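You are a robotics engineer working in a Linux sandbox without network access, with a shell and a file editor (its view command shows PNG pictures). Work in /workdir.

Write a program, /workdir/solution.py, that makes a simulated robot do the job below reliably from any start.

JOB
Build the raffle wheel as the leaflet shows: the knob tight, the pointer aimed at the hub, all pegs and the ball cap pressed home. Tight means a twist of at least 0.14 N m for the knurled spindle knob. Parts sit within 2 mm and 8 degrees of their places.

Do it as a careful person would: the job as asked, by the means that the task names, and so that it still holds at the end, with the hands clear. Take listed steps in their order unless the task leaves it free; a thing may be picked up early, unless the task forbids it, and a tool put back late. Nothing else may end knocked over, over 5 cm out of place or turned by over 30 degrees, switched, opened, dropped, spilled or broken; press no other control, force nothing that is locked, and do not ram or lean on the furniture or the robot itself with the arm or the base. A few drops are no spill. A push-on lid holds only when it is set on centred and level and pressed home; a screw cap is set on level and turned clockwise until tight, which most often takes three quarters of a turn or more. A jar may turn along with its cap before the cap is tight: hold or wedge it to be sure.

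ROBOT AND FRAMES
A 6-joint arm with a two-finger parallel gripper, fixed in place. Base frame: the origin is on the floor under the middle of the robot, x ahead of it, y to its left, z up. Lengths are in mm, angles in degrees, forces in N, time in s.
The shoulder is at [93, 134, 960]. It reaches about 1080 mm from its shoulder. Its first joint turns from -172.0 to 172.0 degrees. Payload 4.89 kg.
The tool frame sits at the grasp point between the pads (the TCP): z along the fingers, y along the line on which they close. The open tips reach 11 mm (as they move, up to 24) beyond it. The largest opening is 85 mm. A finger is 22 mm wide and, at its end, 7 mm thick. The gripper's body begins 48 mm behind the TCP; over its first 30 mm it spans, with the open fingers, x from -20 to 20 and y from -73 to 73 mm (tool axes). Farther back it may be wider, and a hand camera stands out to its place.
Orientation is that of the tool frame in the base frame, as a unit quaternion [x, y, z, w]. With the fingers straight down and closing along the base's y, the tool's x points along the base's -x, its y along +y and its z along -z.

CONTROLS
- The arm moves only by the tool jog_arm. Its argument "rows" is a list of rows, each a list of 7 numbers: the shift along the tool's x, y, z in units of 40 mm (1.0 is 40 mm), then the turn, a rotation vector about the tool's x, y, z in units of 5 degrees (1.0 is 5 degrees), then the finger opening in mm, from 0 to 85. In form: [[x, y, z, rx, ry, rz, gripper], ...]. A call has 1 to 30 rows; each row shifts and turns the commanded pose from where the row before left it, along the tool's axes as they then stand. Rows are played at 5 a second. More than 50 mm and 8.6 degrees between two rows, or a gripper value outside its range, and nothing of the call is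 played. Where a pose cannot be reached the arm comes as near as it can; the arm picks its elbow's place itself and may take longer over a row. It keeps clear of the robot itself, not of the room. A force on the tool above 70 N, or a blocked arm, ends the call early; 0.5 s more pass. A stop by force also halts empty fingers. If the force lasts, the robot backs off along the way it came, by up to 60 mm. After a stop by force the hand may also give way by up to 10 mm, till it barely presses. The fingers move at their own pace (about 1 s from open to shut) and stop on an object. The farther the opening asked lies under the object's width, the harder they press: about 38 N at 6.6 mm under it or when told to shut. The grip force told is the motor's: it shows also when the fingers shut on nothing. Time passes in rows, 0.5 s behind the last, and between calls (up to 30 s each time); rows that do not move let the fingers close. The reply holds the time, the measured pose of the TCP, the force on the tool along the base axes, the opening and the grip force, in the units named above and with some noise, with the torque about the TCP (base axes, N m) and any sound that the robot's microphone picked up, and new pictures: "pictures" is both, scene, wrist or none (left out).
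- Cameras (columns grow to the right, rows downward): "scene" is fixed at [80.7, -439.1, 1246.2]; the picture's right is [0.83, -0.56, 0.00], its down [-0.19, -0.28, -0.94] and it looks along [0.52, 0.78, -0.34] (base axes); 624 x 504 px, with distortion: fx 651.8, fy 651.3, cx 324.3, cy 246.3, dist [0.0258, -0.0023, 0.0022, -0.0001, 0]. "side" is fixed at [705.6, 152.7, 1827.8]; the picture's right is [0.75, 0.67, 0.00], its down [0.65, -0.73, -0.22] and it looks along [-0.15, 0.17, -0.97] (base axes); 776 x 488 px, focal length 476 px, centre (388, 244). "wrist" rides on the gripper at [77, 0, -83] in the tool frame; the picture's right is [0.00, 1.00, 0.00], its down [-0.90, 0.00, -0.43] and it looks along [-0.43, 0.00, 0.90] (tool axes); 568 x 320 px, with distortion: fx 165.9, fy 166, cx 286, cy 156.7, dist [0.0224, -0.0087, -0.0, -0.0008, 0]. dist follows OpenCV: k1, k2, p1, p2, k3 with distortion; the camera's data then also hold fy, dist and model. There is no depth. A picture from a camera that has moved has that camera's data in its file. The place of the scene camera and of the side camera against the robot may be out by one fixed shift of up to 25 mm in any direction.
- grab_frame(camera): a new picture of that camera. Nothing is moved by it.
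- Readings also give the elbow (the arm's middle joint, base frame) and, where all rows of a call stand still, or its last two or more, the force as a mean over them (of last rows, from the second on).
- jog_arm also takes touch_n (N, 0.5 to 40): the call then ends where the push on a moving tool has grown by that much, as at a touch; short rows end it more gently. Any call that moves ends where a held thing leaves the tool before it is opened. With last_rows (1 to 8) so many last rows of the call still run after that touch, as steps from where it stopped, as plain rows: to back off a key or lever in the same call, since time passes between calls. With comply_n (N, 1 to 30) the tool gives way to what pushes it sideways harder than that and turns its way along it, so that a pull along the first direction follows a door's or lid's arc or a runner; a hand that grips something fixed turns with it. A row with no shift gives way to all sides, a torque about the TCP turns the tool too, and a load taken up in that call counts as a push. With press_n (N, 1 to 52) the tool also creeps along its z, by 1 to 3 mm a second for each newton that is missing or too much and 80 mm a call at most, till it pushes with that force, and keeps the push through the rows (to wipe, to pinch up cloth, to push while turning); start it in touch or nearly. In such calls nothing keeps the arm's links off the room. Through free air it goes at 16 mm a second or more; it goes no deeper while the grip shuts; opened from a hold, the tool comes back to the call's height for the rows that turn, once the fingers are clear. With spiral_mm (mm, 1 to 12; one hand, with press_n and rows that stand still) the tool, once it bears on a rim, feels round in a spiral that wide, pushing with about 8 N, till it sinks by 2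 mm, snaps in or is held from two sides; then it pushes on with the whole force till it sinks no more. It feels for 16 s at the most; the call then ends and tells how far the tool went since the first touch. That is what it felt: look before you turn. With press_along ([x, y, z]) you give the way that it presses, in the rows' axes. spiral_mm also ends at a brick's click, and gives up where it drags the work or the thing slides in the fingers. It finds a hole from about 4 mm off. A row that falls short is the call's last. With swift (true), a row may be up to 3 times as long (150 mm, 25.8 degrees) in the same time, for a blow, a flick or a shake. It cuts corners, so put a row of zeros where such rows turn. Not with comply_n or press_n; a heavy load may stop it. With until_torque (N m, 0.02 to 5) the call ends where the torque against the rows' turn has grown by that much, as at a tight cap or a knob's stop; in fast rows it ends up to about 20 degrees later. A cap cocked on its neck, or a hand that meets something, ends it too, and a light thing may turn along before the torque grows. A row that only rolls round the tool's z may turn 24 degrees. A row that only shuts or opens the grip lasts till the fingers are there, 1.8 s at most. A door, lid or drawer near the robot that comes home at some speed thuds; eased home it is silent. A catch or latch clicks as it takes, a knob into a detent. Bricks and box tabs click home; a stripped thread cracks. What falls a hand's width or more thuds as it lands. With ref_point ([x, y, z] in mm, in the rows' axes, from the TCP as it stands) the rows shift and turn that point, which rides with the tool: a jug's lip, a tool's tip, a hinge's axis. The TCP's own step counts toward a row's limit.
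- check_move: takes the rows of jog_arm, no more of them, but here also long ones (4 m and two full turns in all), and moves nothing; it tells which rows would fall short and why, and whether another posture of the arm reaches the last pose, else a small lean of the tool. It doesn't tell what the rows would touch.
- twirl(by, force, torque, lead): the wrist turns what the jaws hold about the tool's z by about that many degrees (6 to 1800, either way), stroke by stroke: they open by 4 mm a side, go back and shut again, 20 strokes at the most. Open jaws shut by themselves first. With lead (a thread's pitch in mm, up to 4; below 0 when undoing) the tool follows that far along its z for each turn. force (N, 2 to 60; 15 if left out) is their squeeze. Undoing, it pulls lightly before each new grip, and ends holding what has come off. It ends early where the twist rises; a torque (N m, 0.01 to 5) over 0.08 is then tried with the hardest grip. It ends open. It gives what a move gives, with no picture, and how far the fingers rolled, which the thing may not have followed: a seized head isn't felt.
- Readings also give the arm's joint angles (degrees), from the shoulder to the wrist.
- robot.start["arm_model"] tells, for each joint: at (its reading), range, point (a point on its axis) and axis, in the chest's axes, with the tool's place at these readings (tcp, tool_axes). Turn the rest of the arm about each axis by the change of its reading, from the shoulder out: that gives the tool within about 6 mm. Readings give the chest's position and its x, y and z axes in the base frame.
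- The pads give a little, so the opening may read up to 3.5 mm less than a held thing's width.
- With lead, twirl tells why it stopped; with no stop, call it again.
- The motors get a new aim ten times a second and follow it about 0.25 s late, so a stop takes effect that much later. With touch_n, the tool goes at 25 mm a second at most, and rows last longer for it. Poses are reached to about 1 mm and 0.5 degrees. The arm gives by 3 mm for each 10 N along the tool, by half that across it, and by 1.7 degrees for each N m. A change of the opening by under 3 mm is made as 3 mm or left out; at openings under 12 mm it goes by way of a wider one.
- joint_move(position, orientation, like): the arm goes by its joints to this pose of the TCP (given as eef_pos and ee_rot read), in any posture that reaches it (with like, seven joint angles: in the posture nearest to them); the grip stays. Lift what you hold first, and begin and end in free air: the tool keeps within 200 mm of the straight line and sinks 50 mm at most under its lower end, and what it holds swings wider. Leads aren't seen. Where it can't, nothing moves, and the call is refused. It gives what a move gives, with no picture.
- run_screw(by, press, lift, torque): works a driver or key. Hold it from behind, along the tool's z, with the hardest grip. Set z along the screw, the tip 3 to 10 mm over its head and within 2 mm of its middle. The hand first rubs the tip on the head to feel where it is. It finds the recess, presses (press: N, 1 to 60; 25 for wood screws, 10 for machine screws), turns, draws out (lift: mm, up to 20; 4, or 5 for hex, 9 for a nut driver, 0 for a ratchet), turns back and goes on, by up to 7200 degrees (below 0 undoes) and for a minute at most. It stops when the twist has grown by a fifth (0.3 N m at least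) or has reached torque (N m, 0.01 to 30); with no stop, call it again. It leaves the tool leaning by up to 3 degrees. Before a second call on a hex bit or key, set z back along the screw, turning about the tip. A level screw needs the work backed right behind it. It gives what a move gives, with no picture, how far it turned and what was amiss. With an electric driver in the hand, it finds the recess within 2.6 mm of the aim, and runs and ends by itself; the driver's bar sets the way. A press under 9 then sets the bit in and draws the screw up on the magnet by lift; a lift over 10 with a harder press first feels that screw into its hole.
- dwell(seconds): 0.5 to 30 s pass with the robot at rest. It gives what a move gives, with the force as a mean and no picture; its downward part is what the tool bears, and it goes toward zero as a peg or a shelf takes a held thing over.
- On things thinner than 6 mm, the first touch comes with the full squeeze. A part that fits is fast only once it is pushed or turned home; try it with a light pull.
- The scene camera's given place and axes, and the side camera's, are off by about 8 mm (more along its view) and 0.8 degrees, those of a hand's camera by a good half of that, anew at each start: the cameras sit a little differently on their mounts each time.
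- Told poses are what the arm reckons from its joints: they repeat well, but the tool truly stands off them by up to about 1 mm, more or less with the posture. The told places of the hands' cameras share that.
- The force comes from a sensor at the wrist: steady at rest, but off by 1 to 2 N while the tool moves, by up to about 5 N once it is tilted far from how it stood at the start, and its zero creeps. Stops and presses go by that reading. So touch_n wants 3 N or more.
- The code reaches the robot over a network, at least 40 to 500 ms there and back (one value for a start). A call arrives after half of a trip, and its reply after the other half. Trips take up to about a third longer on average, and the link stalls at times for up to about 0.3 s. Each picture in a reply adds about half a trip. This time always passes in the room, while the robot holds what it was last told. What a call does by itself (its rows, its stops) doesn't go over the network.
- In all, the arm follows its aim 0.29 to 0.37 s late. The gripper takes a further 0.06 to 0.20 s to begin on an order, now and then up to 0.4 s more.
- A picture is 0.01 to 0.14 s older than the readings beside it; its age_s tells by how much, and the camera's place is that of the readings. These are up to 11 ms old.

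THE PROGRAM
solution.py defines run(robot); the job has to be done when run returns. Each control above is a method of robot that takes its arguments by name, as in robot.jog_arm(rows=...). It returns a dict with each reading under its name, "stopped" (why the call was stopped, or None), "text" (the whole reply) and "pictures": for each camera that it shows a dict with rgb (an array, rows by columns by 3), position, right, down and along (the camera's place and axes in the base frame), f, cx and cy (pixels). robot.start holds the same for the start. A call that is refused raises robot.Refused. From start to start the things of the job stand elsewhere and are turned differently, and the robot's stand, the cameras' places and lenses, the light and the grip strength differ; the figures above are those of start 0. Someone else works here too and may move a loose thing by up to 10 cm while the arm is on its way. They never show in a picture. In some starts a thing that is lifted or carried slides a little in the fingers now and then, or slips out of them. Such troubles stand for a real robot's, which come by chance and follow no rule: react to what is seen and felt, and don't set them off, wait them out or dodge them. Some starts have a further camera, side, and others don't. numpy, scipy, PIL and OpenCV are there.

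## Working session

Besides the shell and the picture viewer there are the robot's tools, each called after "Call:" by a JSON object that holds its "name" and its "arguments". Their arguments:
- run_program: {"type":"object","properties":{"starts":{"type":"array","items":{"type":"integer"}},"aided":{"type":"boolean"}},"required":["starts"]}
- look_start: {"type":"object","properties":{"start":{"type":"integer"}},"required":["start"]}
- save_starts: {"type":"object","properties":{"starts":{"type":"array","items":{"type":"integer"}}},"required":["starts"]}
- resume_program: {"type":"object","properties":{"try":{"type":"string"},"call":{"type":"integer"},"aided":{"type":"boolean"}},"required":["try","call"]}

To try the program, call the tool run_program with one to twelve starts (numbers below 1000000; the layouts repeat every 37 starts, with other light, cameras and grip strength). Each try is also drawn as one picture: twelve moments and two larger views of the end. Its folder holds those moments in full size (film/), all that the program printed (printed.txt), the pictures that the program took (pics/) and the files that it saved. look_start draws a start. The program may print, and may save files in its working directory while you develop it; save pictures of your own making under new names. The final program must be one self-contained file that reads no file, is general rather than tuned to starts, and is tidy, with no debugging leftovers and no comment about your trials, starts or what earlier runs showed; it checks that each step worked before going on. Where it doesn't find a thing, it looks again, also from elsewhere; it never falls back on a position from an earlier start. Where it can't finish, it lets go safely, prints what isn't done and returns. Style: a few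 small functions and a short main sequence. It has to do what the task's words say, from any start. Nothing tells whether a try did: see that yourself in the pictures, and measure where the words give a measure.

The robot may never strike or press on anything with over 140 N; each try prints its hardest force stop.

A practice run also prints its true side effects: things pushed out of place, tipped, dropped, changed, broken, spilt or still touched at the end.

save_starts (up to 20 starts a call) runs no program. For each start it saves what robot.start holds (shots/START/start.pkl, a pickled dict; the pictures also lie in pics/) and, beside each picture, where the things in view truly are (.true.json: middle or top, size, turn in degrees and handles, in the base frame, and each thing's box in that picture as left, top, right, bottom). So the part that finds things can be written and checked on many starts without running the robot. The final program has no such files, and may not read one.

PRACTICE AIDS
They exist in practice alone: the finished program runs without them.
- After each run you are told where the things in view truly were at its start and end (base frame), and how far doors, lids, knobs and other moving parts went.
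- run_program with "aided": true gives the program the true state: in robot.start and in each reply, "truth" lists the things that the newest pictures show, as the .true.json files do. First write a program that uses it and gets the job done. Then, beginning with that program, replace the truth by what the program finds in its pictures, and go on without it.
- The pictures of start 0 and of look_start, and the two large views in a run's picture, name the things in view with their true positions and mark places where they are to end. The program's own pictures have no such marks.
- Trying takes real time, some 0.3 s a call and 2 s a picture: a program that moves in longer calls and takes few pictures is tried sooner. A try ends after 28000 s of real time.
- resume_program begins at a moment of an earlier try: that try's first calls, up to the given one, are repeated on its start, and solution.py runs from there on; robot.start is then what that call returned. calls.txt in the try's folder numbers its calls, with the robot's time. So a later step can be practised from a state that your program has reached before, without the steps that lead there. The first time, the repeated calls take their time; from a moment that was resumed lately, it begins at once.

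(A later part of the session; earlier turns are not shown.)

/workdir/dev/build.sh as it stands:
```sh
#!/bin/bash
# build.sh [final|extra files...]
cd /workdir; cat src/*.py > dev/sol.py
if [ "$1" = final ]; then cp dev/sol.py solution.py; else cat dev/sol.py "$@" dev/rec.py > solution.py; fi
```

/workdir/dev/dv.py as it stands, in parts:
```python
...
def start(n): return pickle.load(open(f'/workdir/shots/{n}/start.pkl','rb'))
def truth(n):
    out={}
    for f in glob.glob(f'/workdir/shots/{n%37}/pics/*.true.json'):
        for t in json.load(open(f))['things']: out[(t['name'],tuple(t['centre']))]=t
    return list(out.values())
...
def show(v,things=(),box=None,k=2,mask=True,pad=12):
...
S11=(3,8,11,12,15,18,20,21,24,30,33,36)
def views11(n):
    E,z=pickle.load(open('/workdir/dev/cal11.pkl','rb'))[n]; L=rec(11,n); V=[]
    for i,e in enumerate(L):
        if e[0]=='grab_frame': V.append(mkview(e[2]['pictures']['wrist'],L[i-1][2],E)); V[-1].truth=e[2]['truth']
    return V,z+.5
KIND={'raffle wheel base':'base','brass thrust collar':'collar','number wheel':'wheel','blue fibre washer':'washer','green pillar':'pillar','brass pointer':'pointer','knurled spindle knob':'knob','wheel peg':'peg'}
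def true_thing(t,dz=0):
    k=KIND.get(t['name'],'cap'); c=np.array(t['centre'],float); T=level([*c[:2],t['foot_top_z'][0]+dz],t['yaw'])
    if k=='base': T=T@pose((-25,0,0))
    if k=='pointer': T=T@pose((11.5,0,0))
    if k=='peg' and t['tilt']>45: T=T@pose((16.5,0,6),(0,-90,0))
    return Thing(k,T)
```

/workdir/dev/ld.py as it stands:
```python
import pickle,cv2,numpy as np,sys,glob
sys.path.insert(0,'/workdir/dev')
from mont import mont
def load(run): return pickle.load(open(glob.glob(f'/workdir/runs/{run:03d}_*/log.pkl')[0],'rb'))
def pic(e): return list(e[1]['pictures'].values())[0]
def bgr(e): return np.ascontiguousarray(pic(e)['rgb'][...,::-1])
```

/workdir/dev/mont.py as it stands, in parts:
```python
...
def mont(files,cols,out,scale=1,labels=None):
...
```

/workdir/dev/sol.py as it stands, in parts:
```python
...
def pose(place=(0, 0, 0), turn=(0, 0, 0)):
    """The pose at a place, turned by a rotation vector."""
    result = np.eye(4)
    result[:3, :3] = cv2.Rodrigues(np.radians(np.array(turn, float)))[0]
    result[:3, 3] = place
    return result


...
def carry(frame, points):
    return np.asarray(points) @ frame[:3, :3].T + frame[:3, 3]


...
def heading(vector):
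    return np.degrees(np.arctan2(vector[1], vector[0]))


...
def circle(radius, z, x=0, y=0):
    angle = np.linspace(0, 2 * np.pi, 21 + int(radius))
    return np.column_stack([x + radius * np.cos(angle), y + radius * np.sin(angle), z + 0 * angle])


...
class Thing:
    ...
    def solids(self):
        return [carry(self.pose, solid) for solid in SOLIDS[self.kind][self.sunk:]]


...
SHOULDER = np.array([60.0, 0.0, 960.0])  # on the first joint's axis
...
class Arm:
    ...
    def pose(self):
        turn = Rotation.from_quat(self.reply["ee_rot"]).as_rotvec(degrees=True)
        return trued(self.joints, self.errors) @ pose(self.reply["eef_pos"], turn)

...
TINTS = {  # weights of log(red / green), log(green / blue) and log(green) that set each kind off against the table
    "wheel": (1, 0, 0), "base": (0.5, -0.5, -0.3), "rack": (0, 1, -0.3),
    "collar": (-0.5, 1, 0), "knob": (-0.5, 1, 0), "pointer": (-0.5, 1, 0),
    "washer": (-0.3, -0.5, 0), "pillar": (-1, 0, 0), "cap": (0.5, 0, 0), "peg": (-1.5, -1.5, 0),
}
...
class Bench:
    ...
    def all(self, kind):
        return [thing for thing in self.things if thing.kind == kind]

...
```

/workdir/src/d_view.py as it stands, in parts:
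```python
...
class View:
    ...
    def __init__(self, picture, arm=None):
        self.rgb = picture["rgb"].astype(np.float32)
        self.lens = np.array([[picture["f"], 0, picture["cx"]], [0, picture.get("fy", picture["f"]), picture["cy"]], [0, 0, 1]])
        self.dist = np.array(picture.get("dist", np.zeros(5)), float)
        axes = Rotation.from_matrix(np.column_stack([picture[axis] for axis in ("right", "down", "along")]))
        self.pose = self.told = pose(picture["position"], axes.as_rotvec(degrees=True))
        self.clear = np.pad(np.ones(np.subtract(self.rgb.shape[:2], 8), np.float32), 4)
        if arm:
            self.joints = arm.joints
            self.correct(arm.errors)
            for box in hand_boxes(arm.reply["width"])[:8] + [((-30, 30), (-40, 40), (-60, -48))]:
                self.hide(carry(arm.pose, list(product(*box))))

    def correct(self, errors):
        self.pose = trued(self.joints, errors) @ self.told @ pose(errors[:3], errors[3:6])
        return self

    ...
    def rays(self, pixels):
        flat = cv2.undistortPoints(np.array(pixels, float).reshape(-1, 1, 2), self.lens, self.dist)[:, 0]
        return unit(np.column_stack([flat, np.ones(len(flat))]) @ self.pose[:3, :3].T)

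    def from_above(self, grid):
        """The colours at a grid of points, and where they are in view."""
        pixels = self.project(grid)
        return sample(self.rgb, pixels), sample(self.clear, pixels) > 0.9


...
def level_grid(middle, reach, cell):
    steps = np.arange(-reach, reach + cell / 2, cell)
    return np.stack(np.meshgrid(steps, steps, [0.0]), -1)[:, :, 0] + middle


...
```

View /workdir/start0/pics/000_scene.png

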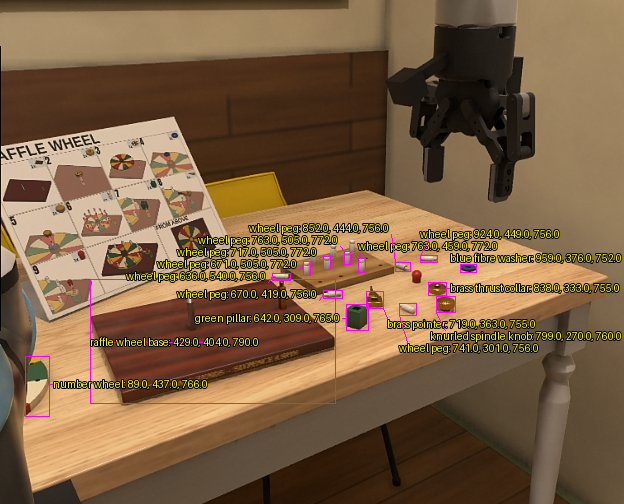

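```bash
cd /workdir && cat /tmp/t.py; echo ------; cat /tmp/t2.py; cat dev/mont.py
```

```text
import sys,time; sys.path.insert(0,'/workdir/dev')
from dv import *
out=[]
for n in S11:
    V,z=views11(n); V=V[5:9]; T=[true_thing(t,z-750) for t in truth(n)]; t0=time.time()
    R=[fit(V,fit([v],c,(6,4,2)),(2,1.5)) for v in V for c in spot(v,'rack',ways_to_lie('rack',z),v.pose[:3,3],400,2)]
    rack=max(R,key=lambda t:t.score); print(n,'rack',np.sort([r.score for r in R])[::-1])
    P=[fit(V,Thing('peg',rack.pose@pose(h-9*UP),sunk=True),(2,1.5),(1,1,.01,.01,.01,.01)) for h in RACK_HOLES]
    print('  ',' '.join(f"{p.score:.2f}/{stands_out(V,p)@TINTS['peg']:.1f}" for p in sorted(P,key=lambda p:p.score)))
    for kind in ('collar','knob','pointer','washer','pillar','cap','peg'):
        for iv,v in enumerate(V):
            for c in spot(v,kind,ways_to_lie(kind,z),v.pose[:3,3],300,16 if kind=='peg' else 4):
                m=c.solids[-1].mean(0); alts=[c]
                if kind=='peg': m=carry(c.pose,(0,0,19)); alts.append(replace(c,pose=about(m,np.r_[0,0,0,0,0,180])@c.pose))
                f=max((fit(V,fit([v],a,(4,2.5,1.5)),(2,1.2)) for a in alts),key=lambda t:t.score)
                d=min([norm(t.solids[0 if kind=='pointer' else -1].mean(0)[:2]-f.solids[0 if kind=='pointer' else -1].mean(0)[:2]) for t in T if t.kind==kind]+[999])
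                out.append((n,iv,c.score,f,stands_out(V,f),d,(np.abs(carry(inv(rack.pose),m))[:2]<(95,72)).all()))
    print(time.time()-t0)
pickle.dump(out,open('/tmp/c.pkl','wb'))
------
import sys,pickle,json; sys.path.insert(0,'/workdir/dev')
from ld import *; from x0 import *
ims=[]
for s in range(37):
    st=pickle.load(open(f'shots/{s}/start.pkl','rb')); v=View(st['pictures']['side']); im=v.plane([400,0,750],[1,0,0],[0,1,0],900,1200,8).clip(0,255).astype(np.uint8)[...,::-1].copy()
    c=(int((60-400+900)/8),150); cv2.circle(im,c,int(925/8),(255,0,0),1); cv2.circle(im,c,3,(255,0,0),-1); p=st['eef_pos']; cv2.circle(im,(int((p[0]+500)/8),int((1200-p[1])/8)),3,(0,255,0),-1); ims.append(im)
mont(ims,8,'/tmp/a.png',1,list(range(37)))
import cv2,sys,numpy as np
def mont(files,cols,out,scale=1,labels=None):
    ims=[cv2.imread(f) if isinstance(f,str) else f for f in files]
    h=max(i.shape[0] for i in ims);w=max(i.shape[1] for i in ims)
    rows=(len(ims)+cols-1)//cols
    M=np.zeros((rows*h,cols*w,3),np.uint8)
    for k,i in enumerate(ims):
        i=i.copy()
        if labels: cv2.putText(i,str(labels[k]),(4,18),0,0.6,(0,255,0),2)
        M[k//cols*h:k//cols*h+i.shape[0],k%cols*w:k%cols*w+i.shape[1]]=i
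    if scale!=1: M=cv2.resize(M,None,fx=scale,fy=scale,interpolation=cv2.INTER_AREA if scale<1 else cv2.INTER_CUBIC)
    cv2.imwrite(out,M)
if __name__=='__main__':
    mont(sys.argv[4:],int(sys.argv[2]),sys.argv[1],float(sys.argv[3]),[f.split('/')[-1] for f in sys.argv[4:]])
```

```bash
cd /workdir && cat > /tmp/t3.py <<'E'
import sys; sys.path.insert(0,'dev')
from dv import *
V,z=views11(8)
mont([show(v,k=1) for v in V[:9]],3,'/tmp/a.png') if False else None
ims=[show(v,k=1) for v in V[:9]]
cv2.imwrite('/tmp/a.png',np.vstack([np.hstack(ims[i:i+3]) for i in (0,3,6)]))
E
python /tmp/t3.py
```

```text
(no output)
```

View /tmp/a.png

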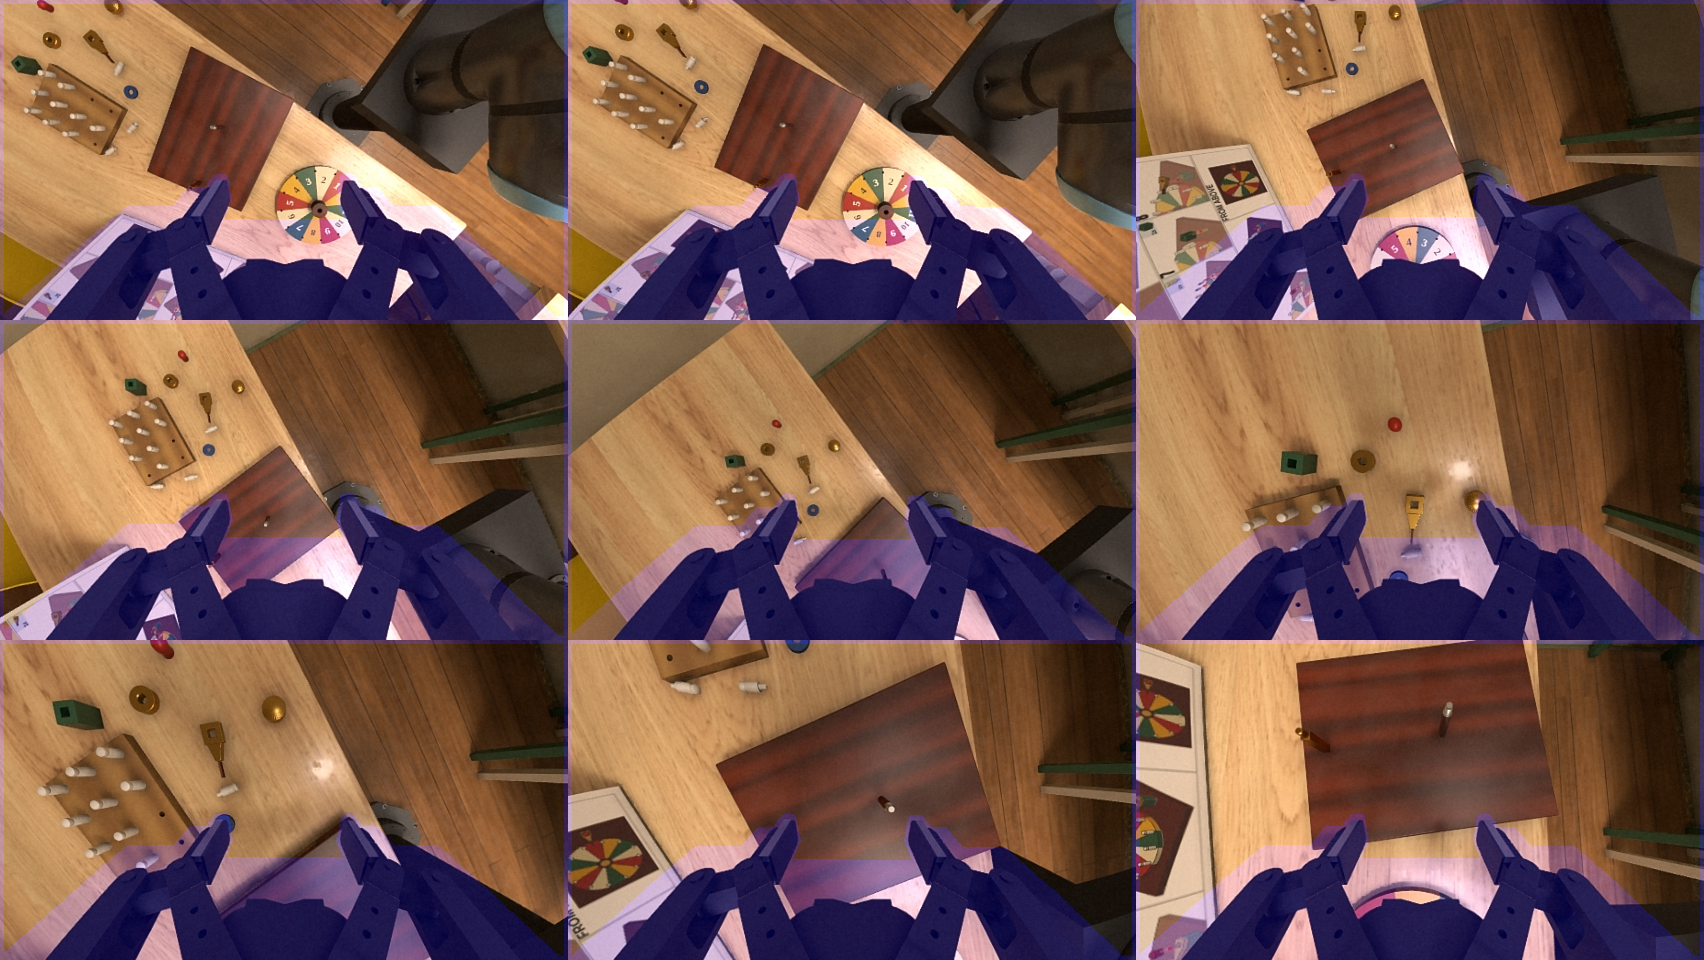

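```bash
cd /workdir && cat > /tmp/t3.py <<'E'
import sys; sys.path.insert(0,'dev')
from dv import *
C=pickle.load(open('/tmp/c.pkl','rb'))
for kind in ('collar','knob','pointer','washer','pillar','cap','peg'):
    print(kind)
    for n in S11:
        c=[x for x in C if x[0]==n and x[3].kind==kind and not x[6]]
        c.sort(key=lambda x:-x[3].score); keep=[]
        for x in c:
            if all(norm(x[3].solids[-1].mean(0)-y[3].solids[-1].mean(0))>14 for y in keep) and x[4]@TINTS[kind]>.1: keep.append(x)
        print('  ',n,' '.join(f"{'*' if x[5]<4 else ''}{x[3].score*100:.0f}/{x[4]@TINTS[kind]*10:.0f}" for x in keep[:9 if kind=='peg' else 3]))
E
python /tmp/t3.py
```

```text
collar
   3 50/5 48/2 38/2
   8 *80/6 51/6 43/5
   11 *94/4 50/4 43/3
   12 *80/4 59/6 42/4
   15 *89/5 46/4 42/5
   18 *90/4 49/6 47/3
   20 *65/4 42/4 42/5
   21 *71/5 43/6 42/4
   24 *88/6 39/2 38/6
   30 *89/5 54/3 50/6
   33 *85/3 44/4 41/5
   36 *79/4 46/6 44/4
knob
   3 46/2 43/2 42/6
   8 *90/6 62/6 37/5
   11 *76/6 68/4 47/3
   12 94/4 *83/5 47/1
   15 *92/6 89/5 40/1
   18 *89/6 79/5 46/3
   20 *72/5 53/4 44/4
   21 *90/6 56/3 34/3
   24 100/6 *87/6 46/2
   30 90/5 *86/6 49/3
   33 *92/5 56/3 40/4
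   36 *89/6 59/4 40/4
pointer
   3 45/4 43/2 39/3
   8 *87/5 26/6 25/6
   11 *71/4 40/3 38/1
   12 *80/4 34/5 34/3
   15 *84/5 44/3 35/5
   18 *77/4 32/5 31/4
   20 *79/4 45/4 43/4
   21 *71/4 26/3 25/5
   24 *83/6 31/2 30/2
   30 *83/4 38/2 36/5
   33 *89/5 54/5 31/1
   36 *84/5 33/3 30/5
washer
   3 27/2
   8 
   11 *72/5 45/1
   12 *60/4 26/2
   15 *59/5 43/2
   18 *89/5 33/1
   20 *54/5 40/1 37/1
   21 *78/5 27/2 20/1
   24 *72/5 37/1 23/1
   30 *93/5 39/1
   33 *84/5 34/2
   36 *71/5 45/2
pillar
   3 29/4 29/3
   8 *81/5 23/1
   11 *96/3 17/1 14/1
   12 31/1 30/2 21/2
   15 35/3 21/1
   18 *96/3 36/1 31/3
   20 26/2 24/3
   21 87/4 35/5 30/2
   24 33/3 30/2 16/2
   30 89/3 34/1
   33 93/4 26/2 12/1
   36 46/3 46/3 33/3
cap
   3 83/4 63/3 48/1
   8 97/5 55/2
   11 92/4 50/1 41/2
   12 55/5 40/2 22/1
   15 38/1 37/1 36/5
   18 70/2 62/5 43/1
   20 72/5 41/1 33/1
   21 91/5 41/3 35/3
   24 78/5
   30 93/5 54/2 51/4
   33 97/5 55/2 44/2
   36 96/5 23/2
peg
   3 *67/6 *66/5 64/4 *60/4 59/2 54/7 53/2 51/2 51/7
   8 *77/6 76/6 *75/6 73/2 73/9 73/10 72/7 71/9 56/4
   11 83/7 *78/7 *66/5 *64/5 63/4 62/7 60/8 *56/4 54/6
   12 *85/7 *78/5 77/7 76/6 *75/3 *69/4 66/4 62/2 62/5
   15 *79/6 78/6 *76/5 *72/5 *67/5 66/3 64/3 64/6 *62/4
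   18 *76/5 75/6 *74/6 *69/5 67/2 66/5 65/2 65/2 64/3
   20 81/6 80/8 *69/5 *67/5 65/8 60/8 59/8 56/2 56/2
   21 *78/7 *65/5 55/4 46/4 40/3 39/12 36/2 36/4 35/6
   24 78/9 71/2 71/1 69/9 *69/6 67/9 65/8 63/7 62/2
   30 79/5 *79/7 *78/6 73/5 68/7 63/2 62/2 62/6 *61/3
   33 69/7 *65/5 62/1 *61/7 56/4 55/1 55/2 54/7 52/4
   36 *67/6 *63/4 61/5 59/5 56/8 50/4 46/3 46/3 46/2
```

```bash
cd /workdir && sed -i 's/\[((-30, 30), (-40, 40), (-60, -48))\]/[((-23, 23), (-40, 40), (-60, -48))]/' src/d_view.py && dev/build.sh dev/collect.py && cat > /tmp/t3.py <<'E'
import sys; sys.path.insert(0,'dev')
from dv import *
C=pickle.load(open('/tmp/c.pkl','rb')); ims=[]
for n in (12,15,24,36):
    V,z=views11(n); T=[]
    for kind in ('pillar','peg'):
        c=[x for x in C if x[0]==n and x[3].kind==kind]
        c.sort(key=lambda x:-x[3].score); keep=[]
        for x in c:
            if all(norm(x[3].solids[-1].mean(0)-y[3].solids[-1].mean(0))>14 for y in keep) and x[4]@TINTS[kind]>.1 and not (x[6] and kind=='peg'): keep.append(x)
        T+=[x[3] for x in keep[:9 if kind=='peg' else 1]]
    ims+=[show(v,T,k=1.1) for v in (V[3],V[5],V[6])]
mont(ims,3,'/tmp/a.png')
E
python /tmp/t3.py
```

```text
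(no output)
```

View /tmp/a.png

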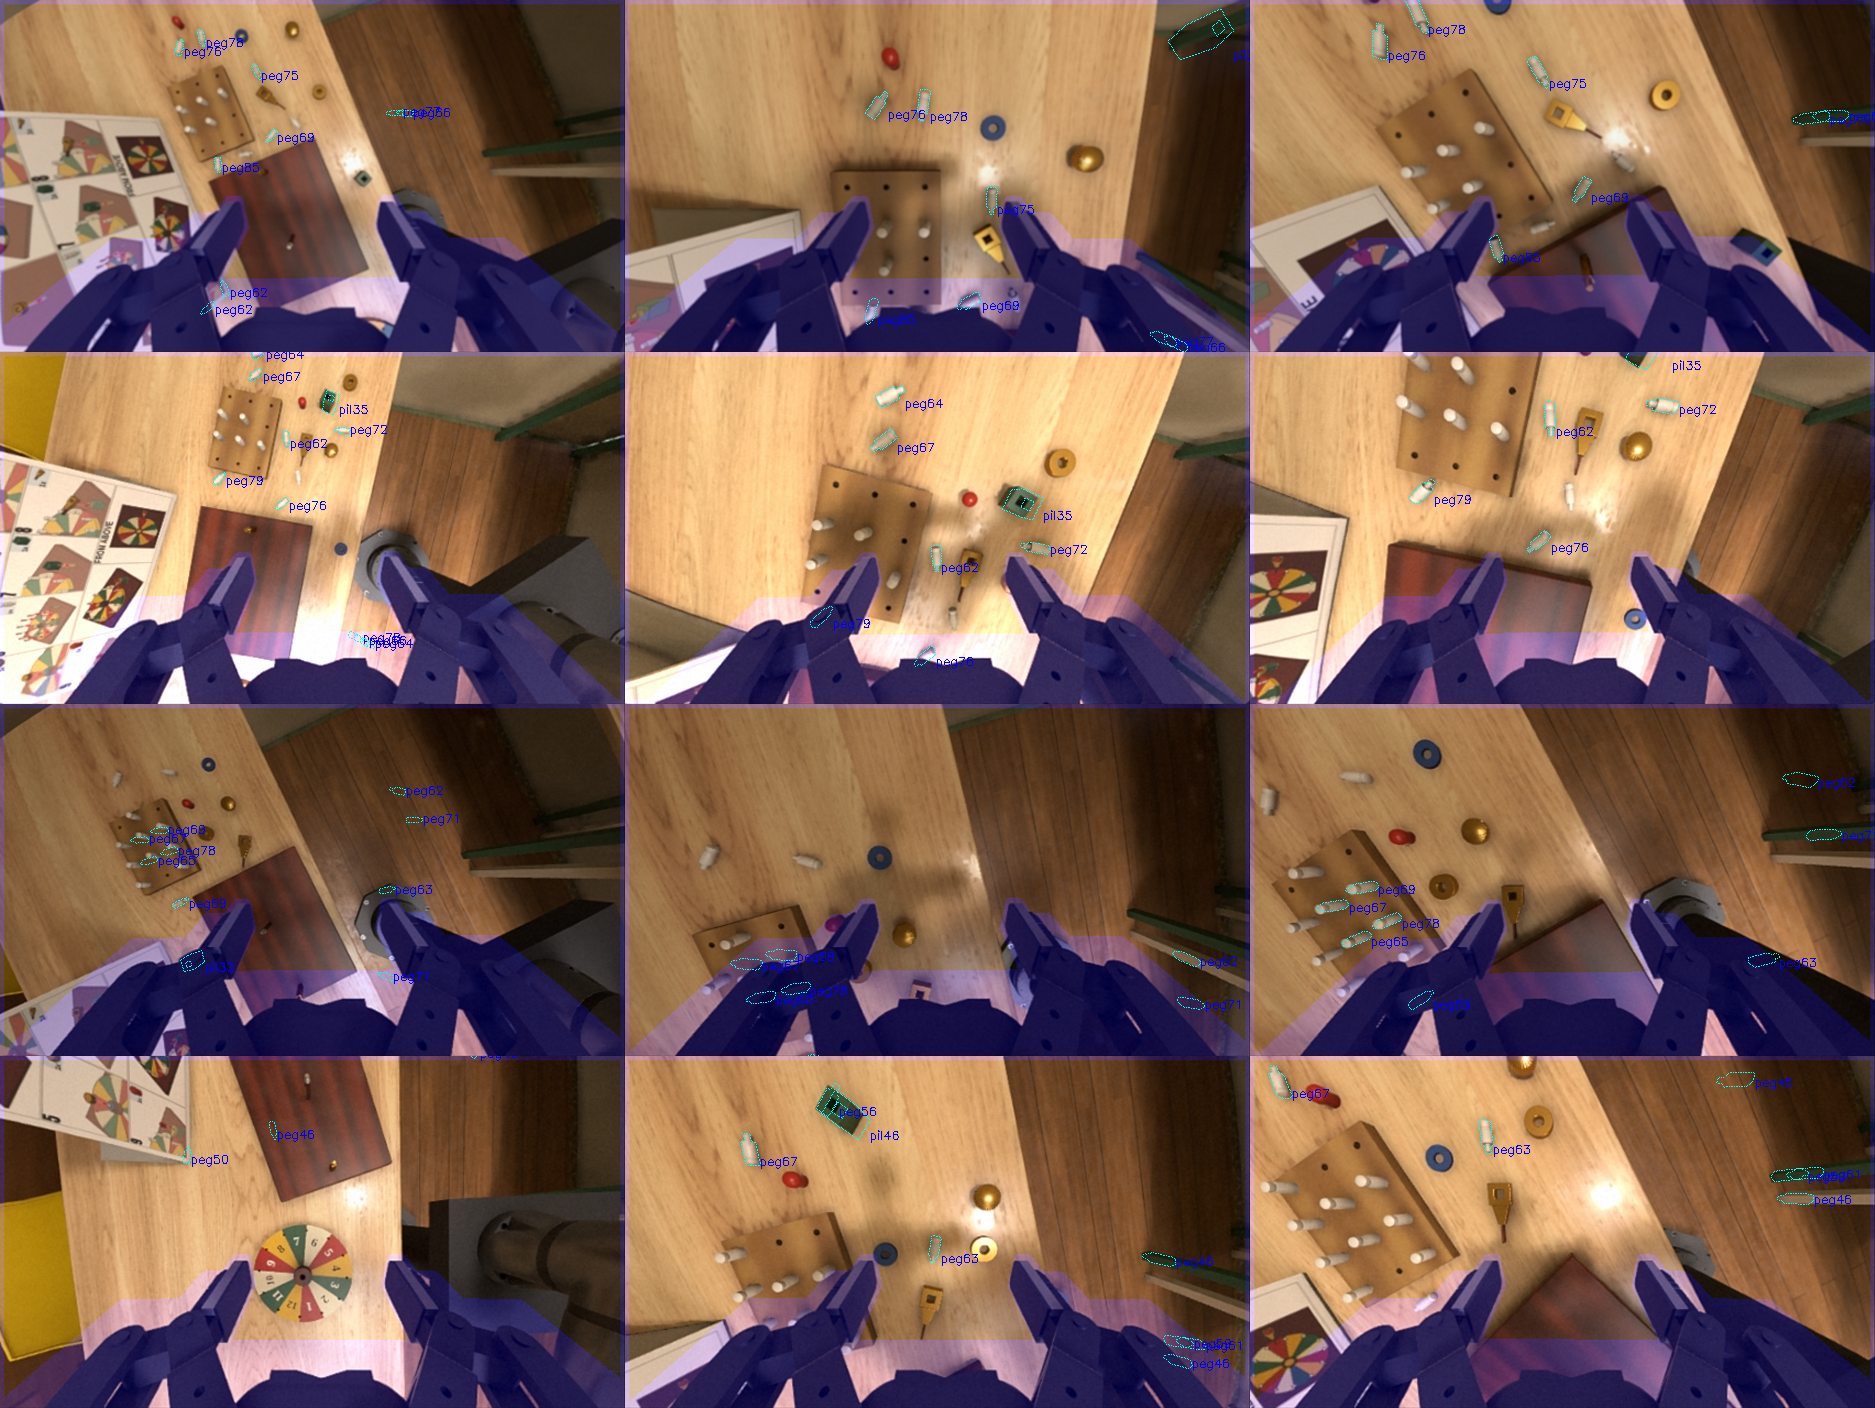

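```bash
cd /workdir && cat > /tmp/t3.py <<'E'
import sys; sys.path.insert(0,'dev')
from dv import *
def br(p): d=np.array(p[:2])-SHOULDER[:2]; return f'{heading(d):5.0f}/{norm(d):4.0f}'
for n in range(37):
    s=start(n); p=s['pictures']['scene']; o,a=np.array(p['position']),np.array(p['along']); P=o+a*(750-o[2])/a[2]
    T=truth(n); g=lambda k:np.mean([t['centre'] for t in T if KIND.get(t['name'])==k],0)
    try: print(n,'eef',br(s['eef_pos']),int(s['eef_pos'][2]),'q6',int(s['joint angles'][6]),'axis',br(P),'base',br(g('base')),'wheel',br(g('wheel')),'pegs',br(g('peg')),'d',int(norm(P-g('base'))))
    except Exception as e: print(n,e)
E
python /tmp/t3.py
```

```text
0 eef     2/ 500 1064 q6 -13 axis    42/1053 base    48/ 547 wheel    86/ 438 pegs    34/ 827 d 512
1 eef    73/ 528 1055 q6 58 axis    69/ 727 base    48/ 588 wheel    91/ 427 pegs    34/ 831 d 278
2 eef    15/ 502 1003 q6 0 axis    33/ 534 base    49/ 561 wheel    93/ 396 pegs    35/ 825 d 158
3 eef   -82/ 493 1058 q6 -97 axis   -40/ 599 base   -42/ 729 wheel   -26/ 938 pegs   -63/ 586 d 139
4 eef    29/ 437 1086 q6 11 axis    49/ 428 base    52/ 459 wheel    97/ 428 pegs    37/ 748 d 56
5 eef    -3/ 479 1020 q6 -19 axis   -66/ 678 base   -41/ 719 wheel   -26/ 979 pegs   -64/ 573 d 301
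6 eef    72/ 590 1066 q6 59 axis    52/ 617 base    45/ 622 wheel    76/ 408 pegs    32/ 849 d 83
7 eef    84/ 511 992 q6 69 axis    28/ 657 base    52/ 556 wheel    85/ 400 pegs    38/ 775 d 280
8 eef    18/ 503 1004 q6 2 axis    37/ 273 base    49/ 495 wheel    87/ 387 pegs    38/ 778 d 236
9 eef    79/ 523 1022 q6 64 axis    61/ 722 base    51/ 626 wheel    84/ 460 pegs    36/ 865 d 151
10 eef    86/ 552 1069 q6 71 axis    53/ 364 base    57/ 581 wheel    89/ 450 pegs    39/ 785 d 222
11 eef   -11/ 547 1038 q6 -24 axis    57/ 602 base    44/ 623 wheel    76/ 420 pegs    31/ 877 d 140
12 eef    33/ 496 1017 q6 17 axis    39/ 566 base    51/ 626 wheel    87/ 452 pegs    37/ 830 d 147
13 eef    12/ 545 1099 q6 -2 axis    47/ 828 base    48/ 584 wheel    85/ 431 pegs    35/ 838 d 247
14 eef    49/ 444 1035 q6 31 axis    64/ 639 base    52/ 556 wheel    86/ 384 pegs    36/ 789 d 156
15 eef    67/ 587 1004 q6 53 axis    55/ 864 base    48/ 593 wheel    78/ 668 pegs    20/ 665 d 287
16 eef   -30/ 562 1066 q6 -43 axis    12/ 576 base    22/ 539 wheel    61/ 476 pegs     0/ 701 d 113
17 eef    41/ 516 995 q6 25 axis    10/ 686 base    20/ 534 wheel    63/ 462 pegs     2/ 723 d 185
18 eef     5/ 548 1096 q6 -9 axis    38/ 533 base    55/ 575 wheel    97/ 454 pegs    40/ 787 d 177
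19 eef    -1/ 522 1101 q6 -15 axis    -1/ 293 base    48/ 588 wheel    86/ 384 pegs    35/ 805 d 457
20 eef    15/ 502 1090 q6 0 axis    42/ 391 base    54/ 528 wheel    97/ 420 pegs    39/ 744 d 173
21 eef   -11/ 566 1060 q6 -24 axis    -1/ 803 base     2/ 772 wheel    15/1032 pegs   -20/ 640 d 64
22 eef    57/ 503 997 q6 41 axis    34/ 482 base    47/ 589 wheel    81/ 390 pegs    34/ 832 d 169
23 eef    -6/ 557 1004 q6 -20 axis    61/ 593 base    52/ 556 wheel    90/ 410 pegs    37/ 787 d 105
24 eef    78/ 629 1075 q6 65 axis    79/ 825 base    53/ 564 wheel    88/ 500 pegs    43/ 854 d 408
25 eef    84/ 610 1001 q6 71 axis    67/ 637 base    57/ 527 wheel   100/ 412 pegs    39/ 739 d 156
26 eef    47/ 388 1050 q6 26 axis    72/ 699 base    55/ 559 wheel    93/ 508 pegs    44/ 835 d 235
27 eef    12/ 502 1030 q6 -3 axis    62/ 895 base    55/ 561 wheel    86/ 759 pegs    26/ 660 d 349
28 eef    22/ 548 1051 q6 8 axis    22/ 629 base    20/ 571 wheel    54/ 520 pegs     1/ 761 d 73
29 eef    65/ 483 1026 q6 48 axis    30/ 427 base    44/ 617 wheel    76/ 374 pegs    32/ 856 d 231
30 eef    59/ 526 1017 q6 44 axis    70/ 751 base    62/ 613 wheel    99/ 553 pegs    46/ 796 d 176
31 eef    45/ 483 1097 q6 28 axis    58/ 504 base    50/ 438 wheel   110/ 396 pegs    41/ 747 d 99
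32 eef   -17/ 447 1089 q6 -34 axis   -15/ 619 base   -12/ 654 wheel    10/ 880 pegs   -38/ 578 d 60
33 eef    12/ 562 1082 q6 -2 axis   -26/ 651 base   -14/ 578 wheel    17/ 610 pegs   -31/ 780 d 150
34 eef    12/ 501 1052 q6 -3 axis    55/ 578 base    55/ 596 wheel    92/ 456 pegs    39/ 815 d 44
35 eef    42/ 584 1009 q6 29 axis    54/ 670 base    45/ 622 wheel    82/ 382 pegs    32/ 886 d 123
36 eef    52/ 545 1038 q6 37 axis    58/ 640 base    52/ 491 wheel    96/ 428 pegs    37/ 787 d 164
```

```bash
cd /workdir && cat > /tmp/t3.py <<'E'
import sys,time; sys.path.insert(0,'dev')
from dv import *
from itertools import combinations
def cloud(views):
    sift=cv2.SIFT_create(contrastThreshold=.02); F=[]
    for v in views:
        g=np.log(v.rgb.mean(2)+8); g=cv2.normalize(g,None,0,255,cv2.NORM_MINMAX).astype(np.uint8)
        k,d=sift.detectAndCompute(g,v.clear.astype(np.uint8)); F.append((v.pose[:3,3],v.rays([p.pt for p in k]),d))
    P=[]
    for (o1,r1,d1),(o2,r2,d2) in combinations(F,2):
        if norm(o1-o2)<50: continue
        for a,b in cv2.BFMatcher().knnMatch(d1,d2,2):
            if a.distance<.85*b.distance:
                A=np.column_stack([r1[a.queryIdx],-r2[a.trainIdx]]); s=np.linalg.lstsq(A,o2-o1,rcond=None)[0]
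                if norm(A@s-o2+o1)<5 and s.min()>60: P.append(o1+s[0]*A[:,0])
    return np.array(P)
ims=[]
for n in S11:
    V,z=views11(n); V=[v.correct(np.zeros(10)) for v in V[:5]]; t0=time.time(); P=cloud(V); B=[true_thing(t) for t in truth(n) if 'base' in t['name']][0]
    c=carry(B.pose,(25,0,0)); g=level_grid(c,600,3); im=V[2].from_above(g)[0][...,::-1].clip(0,255).astype(np.uint8).copy()
    P=P[(P[:,2]>790)&(P[:,2]<1060)]; print(n,len(P),time.time()-t0)
    for p in P: cv2.circle(im,tuple(((p[:2]-c[:2]+600)/3).astype(int).tolist()),2,(255,int((p[2]-790)),0),-1)
    ims.append(im)
mont(ims,4,'/tmp/a.png',1,S11)
E
python /tmp/t3.py
```

```text
3 220 0.22800874710083008
8 22 0.18031835556030273
11 206 0.19135165214538574
12 239 0.17903661727905273
15 243 0.1966254711151123
18 16 0.1889667510986328
20 59 0.16342782974243164
21 151 0.1927182674407959
24 4 0.18232393264770508
30 194 0.2208390235900879
33 294 0.2029261589050293
36 0 0.1661524772644043
```

View /tmp/a.png

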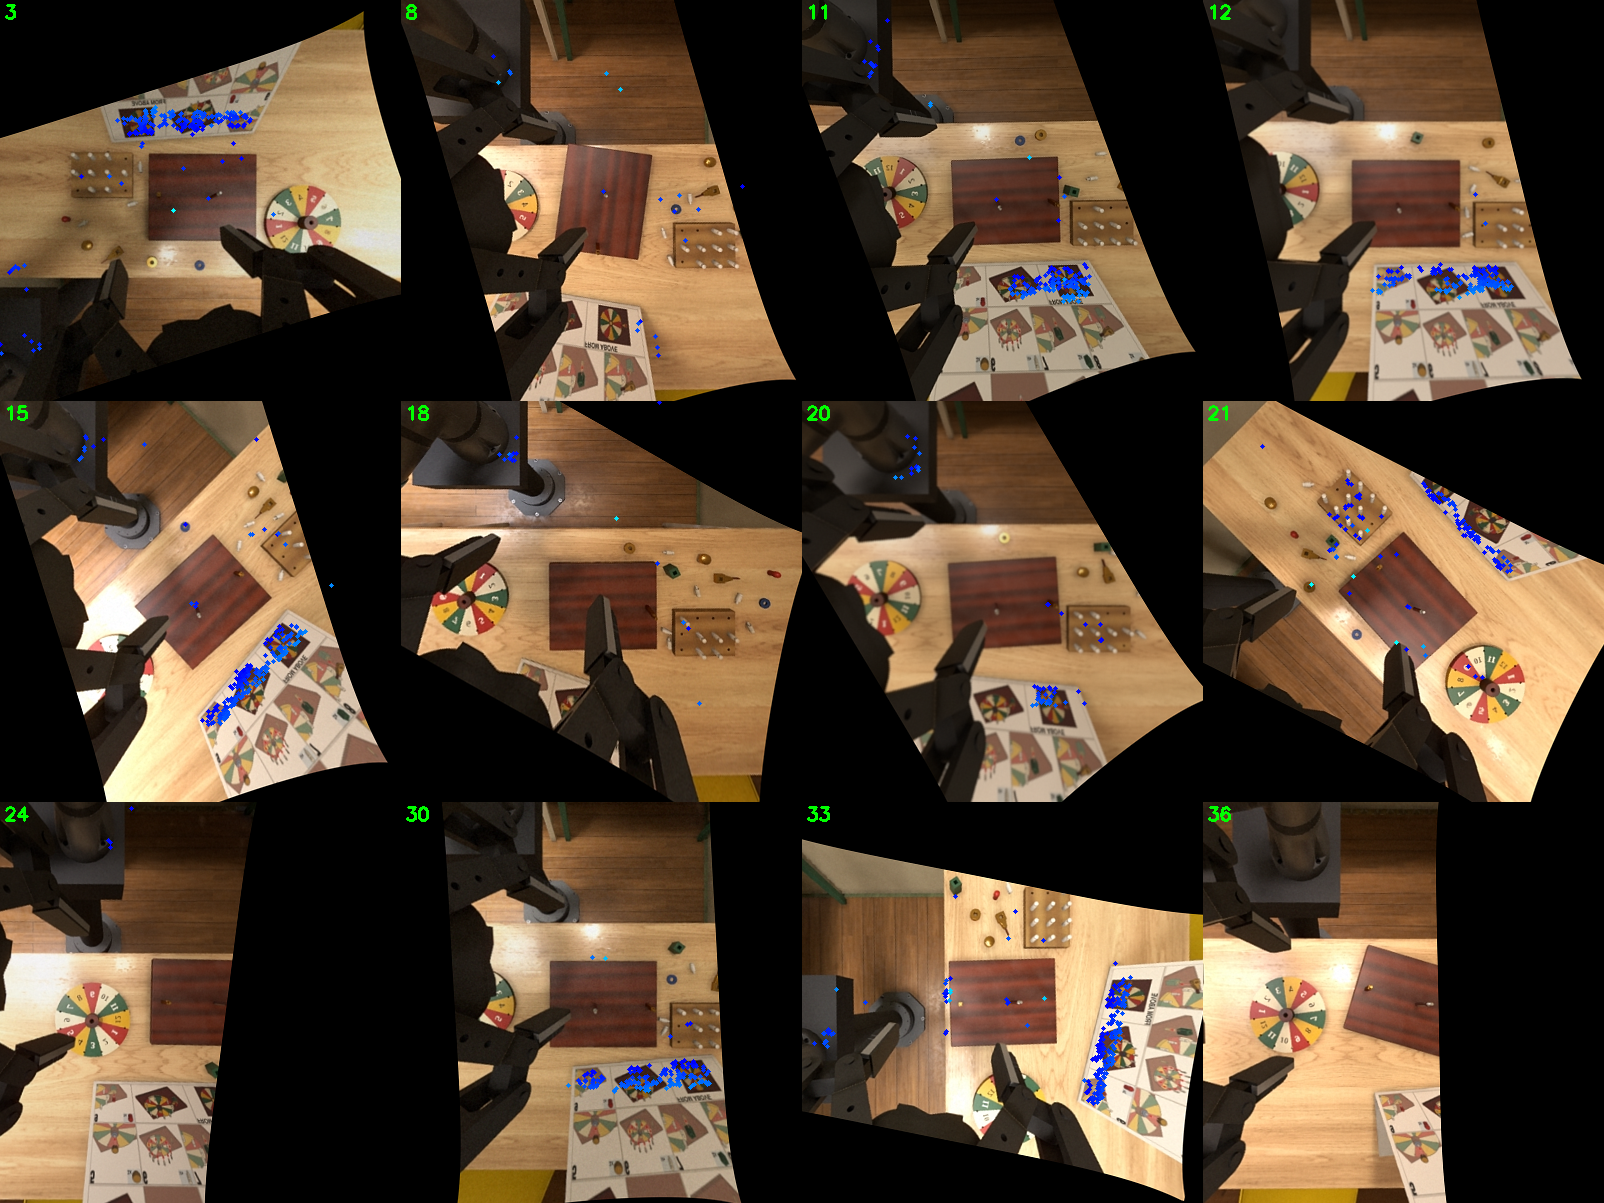

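```bash
cd /workdir && cat dev/ld.py; cat runs/010_start9/printed.txt | cut -c1-190 | head -120
```

```text
import pickle,cv2,numpy as np,sys,glob
sys.path.insert(0,'/workdir/dev')
from mont import mont
def load(run): return pickle.load(open(glob.glob(f'/workdir/runs/{run:03d}_*/log.pkl')[0],'rb'))
def pic(e): return list(e[1]['pictures'].values())[0]
def bgr(e): return np.ascontiguousarray(pic(e)['rgb'][...,::-1])
===== lying [[796, 461], 48, 45, 8, 70, 0, 0, 'steps']
at t 311.3 [782.58 444.13 776.46] F [-0.6, 0.7, -0.1] T [-0.06, -0.09, -0.02] w 30.4 0.1  {}
grip t 313.0 [782.48 444.13 776.36] F [-0.64, 0.86, -0.26] T [-0.08, -0.1, -0.03] w 12.0 39.8  {}
   TRUE [([796.0, 460.0, 816.0], -36.0, 90, [810.0, 822.0])]
over t 325.9 [394.2  375.18 859.92] F [-0.8, 0.7, 0.7] T [-0.16, -0.09, -0.02] w 12.0 39.2  {}
fit [423.91 488.39 793.15  15.86] 0.17
tip-h [0.55 0.5  2.66] h [400.86 393.67 792.5 ]
   TRUE [([402.0, 394.0, 812.0], -111.0, 1, [795.0, 828.0])]
z 2.7 t 330.0 [394.03 375.19 830.1 ] F [-1.2, 0.8, 0.3] T [-0.09, -0.15, -0.06] w 12.0 40.2  {}
z 0.5 t 331.1 [394.03 375.09 829.2 ] F [-0.9, 1.2, 1.0] T [-0.13, -0.14, -0.07] w 12.0 40.4  {}
z -0.4 t 332.1 [394.03 375.09 827.52] F [-0.7, 1.4, 1.8] T [-0.13, -0.1, -0.05] w 12.0 39.2  {}
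z -2.1 t 333.2 [394.13 374.99 827.12] F [-0.7, 1.5, 3.2] T [-0.13, -0.12, -0.05] w 12.0 39.7  {}
z -2.5 t 334.3 [394.23 375.   826.62] F [-0.6, 1.9, 6.0] T [-0.06, -0.16, -0.07] w 12.0 39.5  {}
z -2.9 t 335.4 [394.13 375.1  824.04] F [-0.7, 2.0, 6.1] T [-0.05, -0.15, -0.03] w 12.0 39.7  {}
z -5.5 t 336.4 [394.03 374.9  823.44] F [-0.3, 1.6, 8.1] T [-0.01, -0.15, -0.01] w 12.0 40.0  {}
z -6.1 t 337.5 [394.13 375.2  822.75] F [-0.4, 1.6, 10.2] T [0.04, -0.17, -0.01] w 12.0 39.6  {}
z -6.7 t 338.5 [394.23 375.2  822.35] F [-0.7, 1.6, 11.5] T [0.05, -0.2, -0.02] w 12.0 39.1  {}
z -7.1 t 339.6 [394.14 375.1  819.06] F [-0.5, 1.5, 7.4] T [0.03, -0.19, -0.01] w 12.0 39.6  {'heard': 'snap'}
   TRUE [([402.0, 394.0, 798.0], -111.0, 2, [782.0, 815.0])]
   TRUE [([425.0, 490.0, 797.0], 2.0, 2, [777.0, 818.0])]
relax t 341.5 [394.24 375.3  819.25] F [-0.7, 1.6, 1.3] T [-0.09, -0.16, -0.03] w 12.0 39.7  {}
   TRUE [([402.0, 395.0, 801.0], -111.0, 1, [784.0, 818.0])]
   TRUE [([425.0, 490.0, 797.0], 2.0, 0, [781.0, 813.0])]
===== relay []
grip t 360.5 [648.75 413.66 776.92] F [-0.17, 1.08, -0.07] T [-0.18, -0.03, 0.02] w 12.0 39.3  {}
down t 371.3 [639.74 389.81 777.3 ] F [0.6, 0.8, 0.0] T [-0.12, 0.09, 0.01] w 12.0 39.5  {}
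   TRUE [([632.0, 391.0, 756.0], 172.0, 90, [748.0, 764.0])]
   TRUE [([632.0, 391.0, 756.0], 172.0, 90, [748.0, 764.0])]
===== lying [[640, 391.3], 80, 45, 7, 60, 1.5, 0, 'spiral']
at t 388.8 [635.84 370.31 775.94] F [-0.8, 0.6, 0.6] T [-0.13, -0.13, -0.04] w 30.4 0.1  {}
grip t 390.6 [635.84 370.31 775.94] F [-0.84, 0.58, 0.77] T [-0.12, -0.13, -0.04] w 11.5 39.9  {}
   TRUE [([641.0, 389.0, 816.0], -10.0, 90, [809.0, 823.0])]
over t 406.6 [346.12 399.94 859.89] F [-1.0, 0.8, 0.0] T [-0.1, -0.14, -0.05] w 11.5 39.3  {}
fit [423.74 488.74 792.96  16.62] 0.18
tip-h [-0.39  0.62  2.24] h [356.47 416.38 792.5 ]
   TRUE [([357.0, 417.0, 812.0], -133.0, 0, [795.0, 828.0]), ([402.0, 395.0, 801.0], -111.0, 1, [784.0, 818.0])]
touch z -2.3 t 411.6 [346.67 399.06 826.86] F [-0.3, 1.4, 1.4] T [-0.09, -0.13, -0.03] w 11.5 40.3 stopped in row 5: the force on the tool changed by as much as was asked; the commanded pose
   TRUE [([357.0, 417.0, 807.0], -133.0, 0, [791.0, 824.0]), ([402.0, 394.0, 799.0], -111.0, 2, [782.0, 816.0])]
time_s: 429.5
eef_pos: [345.9, 396.7, 822.4]
ee_rot: [-0.46, 0.801, 0.193, 0.332]
force: [-2.9, 0.2, 7.4]
mean force: [-0.51, 1.38, 7.23]
ft_torque: [-0.08, -0.16, -0.08]
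width: 11.5
gripper_force: 40.2
joint angles: [26.2, 31.9, 0.0, 149.8, 221.6, 66.8, -24.9]
elbow: [257.9, 106.0, 1321.1]
joints allow a turn about the tool's z of: [200.0, -140.0]
the tool went since the first touch: [-1.0, -2.7, -2.8]
chest position: [-0.1, 0.1, 960.1]
chest axes: [[1.0, 0.0, 0.0002], [0.0, 1.0, 0.0001], [-0.0002, -0.0001, 1.0]]
spiral t 429.5 [345.37 396.06 823.59] F [-0.51, 1.38, 7.23] T [-0.08, -0.16, -0.08] w 11.5 40.2  {'the tool went since the first touch': [-1.0, -2.7, -2.8]}
tip-h [-1.17 -2.81 -5.43]
   TRUE [([356.0, 413.0, 807.0], -136.0, 0, [790.0, 823.0]), ([405.0, 394.0, 799.0], -109.0, 2, [782.0, 816.0])]
   TRUE [([425.0, 490.0, 797.0], 3.0, 2, [776.0, 818.0])]
relax t 431.3 [346.37 396.67 824.04] F [-0.8, 0.9, 1.0] T [-0.08, -0.11, -0.01] w 11.5 40.3  {}
   TRUE [([357.0, 414.0, 810.0], -135.0, 1, [793.0, 826.0]), ([405.0, 394.0, 801.0], -109.0, 1, [785.0, 818.0])]
   TRUE [([425.0, 490.0, 797.0], 3.0, 0, [781.0, 813.0])]
===== standing [[671, 553.6], 9, 0, 1.5, 'spiral']
fit [670.25 553.26] 0.11
peg t 450.2 [670.59 553.58 798.36] F [0.15, 0.86, -0.15] T [-0.14, 0.02, 0.0] w 12.0 39.2  {}
over t 457.6 [452.24 395.07 866.33] F [-0.3, 0.9, -0.6] T [-0.13, -0.06, 0.01] w 12.0 39.8  {}
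fit [424.31 488.65 793.03  18.42] 0.14
tip-h [0.27 0.33 1.72] h [457.2 396.2 792.5]
   TRUE [([405.0, 394.0, 801.0], -109.0, 1, [785.0, 818.0]), ([459.0, 398.0, 811.0], 11.0, 0, [795.0, 828.0])]
touch z -2.2 t 462.4 [458.02 396.87 832.9 ] F [0.3, 1.0, 0.3] T [-0.14, 0.03, 0.01] w 12.0 40.0 stopped in row 5: the force on the tool changed by as much as was asked; the commanded pose no
   TRUE [([405.0, 394.0, 799.0], -109.0, 1, [783.0, 816.0]), ([459.0, 398.0, 807.0], 11.0, 0, [791.0, 824.0])]
time_s: 480.2
eef_pos: [456.3, 399.4, 830.9]
ee_rot: [-0.334, 0.943, -0.001, 0.0]
force: [1.2, -2.6, 8.5]
mean force: [0.05, 0.55, 7.14]
ft_torque: [-0.26, -0.08, -0.04]
width: 12.0
gripper_force: 39.6
joint angles: [31.5, 23.5, 0.0, 111.3, 134.7, 90.1, -7.5]
elbow: [201.0, 95.0, 1349.9]
joints allow a turn about the tool's z of: [180.0, -160.0]
the tool went since the first touch: [-2.0, 2.2, -1.2]
chest position: [-0.1, 0.0, 960.1]
chest axes: [[1.0, 0.0, 0.0001], [0.0, 1.0, 0.0002], [-0.0001, -0.0002, 1.0]]
spiral t 480.2 [456.33 399.17 831.41] F [0.05, 0.55, 7.14] T [-0.26, -0.08, -0.04] w 12.0 39.6  {'the tool went since the first touch': [-2.0, 2.2, -1.2]}
tip-h [-0.87  2.3  -3.65]
   TRUE [([405.0, 394.0, 799.0], -109.0, 1, [782.0, 815.0]), ([457.0, 400.0, 807.0], 15.0, 3, [790.0, 824.0])]
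   TRUE [([425.0, 490.0, 797.0], 3.0, 2, [777.0, 818.0])]
relax t 482.0 [455.12 400.67 831.9 ] F [0.3, 0.8, 0.0] T [-0.2, 0.0, 0.0] w 12.0 39.9  {}
   TRUE [([404.0, 394.0, 801.0], -110.0, 1, [785.0, 818.0]), ([455.0, 401.0, 809.0], 17.0, 0, [793.0, 826.0])]
   TRUE [([425.0, 490.0, 797.0], 3.0, 0, [781.0, 813.0])]
===== standing [[717, 553.6], 6, -2.5, 0, 'spiral']
fit [716.73 553.16] 0.11
peg t 499.5 [716.57 553.6  797.69] F [0.05, 1.5, 0.0] T [-0.23, -0.03, 0.0] w 12.0 39.8  {}
over t 507.4 [331.81 458.53 864.9 ] F [0.0, 1.1, -0.5] T [-0.17, 0.0, -0.01] w 12.0 39.7  {}
fit [424.1  488.33 792.86  17.88] 0.19
tip-h [ 0.6  -0.11  1.88] h [333.91 459.38 792.5 ]
   TRUE [([356.0, 415.0, 810.0], -135.0, 2, [793.0, 826.0]), ([335.0, 461.0, 811.0], 10.0, 0, [795.0, 828.0])]
touch z -2.1 t 512.1 [333.9  460.23 832.27] F [-0.4, 1.1, 0.3] T [-0.2, -0.01, 0.0] w 12.0 39.3 stopped in row 5: the force on the tool changed by as much as was asked; the commanded pose no
   TRUE [([356.0, 415.0, 808.0], -136.0, 1, [791.0, 824.0]), ([335.0, 461.0, 807.0], 10.0, 0, [791.0, 824.0])]
time_s: 529.9
eef_pos: [334.2, 458.1, 830.1]
ee_rot: [-0.346, 0.938, 0.002, 0.0]
force: [2.8, 2.3, 6.0]
mean force: [-0.49, 1.12, 7.17]
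ft_torque: [-0.17, -0.12, 0.01]
width: 12.0
gripper_force: 40.3
joint angles: [44.5, 20.4, 0.0, 116.5, 137.1, 89.8, 4.0]
elbow: [160.9, 109.0, 1357.9]
joints allow a turn about the tool's z of: [170.0, -180.0]
the tool went since the first touch: [0.1, -2.3, -1.4]
chest position: [0.0, 0.1, 960.1]
chest axes: [[1.0, 0.0, 0.0], [0.0, 1.0, 0.0001], [0.0, -0.0001, 1.0]]
spiral t 529.9 [334.3  457.82 830.59] F [-0.49, 1.12, 7.17] T [-0.17, -0.12, 0.01] w 12.0 40.3  {'the tool went since the first touch': [0.1, -2.3, -1.4]}
tip-h [ 0.75 -1.8  -3.8 ]
   TRUE [([355.0, 415.0, 807.0], -136.0, 3, [790.0, 824.0]), ([335.0, 459.0, 807.0], 10.0, 2, [790.0, 824.0])]
   TRUE [([425.0, 490.0, 797.0], 2.0, 2, [777.0, 818.0])]
relax t 531.8 [333.5  457.42 830.78] F [1.1, 1.6, 2.2] T [-0.12, -0.01, 0.0] w 12.0 39.9  {}
   TRUE [([356.0, 416.0, 810.0], -136.0, 1, [793.0, 826.0]), ([280.0, 468.0, 756.0], 7.0, 90, [749.0, 764.0])]
   TRUE [([425.0, 490.0, 797.0], 2.0, 0, [781.0, 813.0])]
===== square [[726, 394], 19, 788, 0, 770, 'pillar']
```

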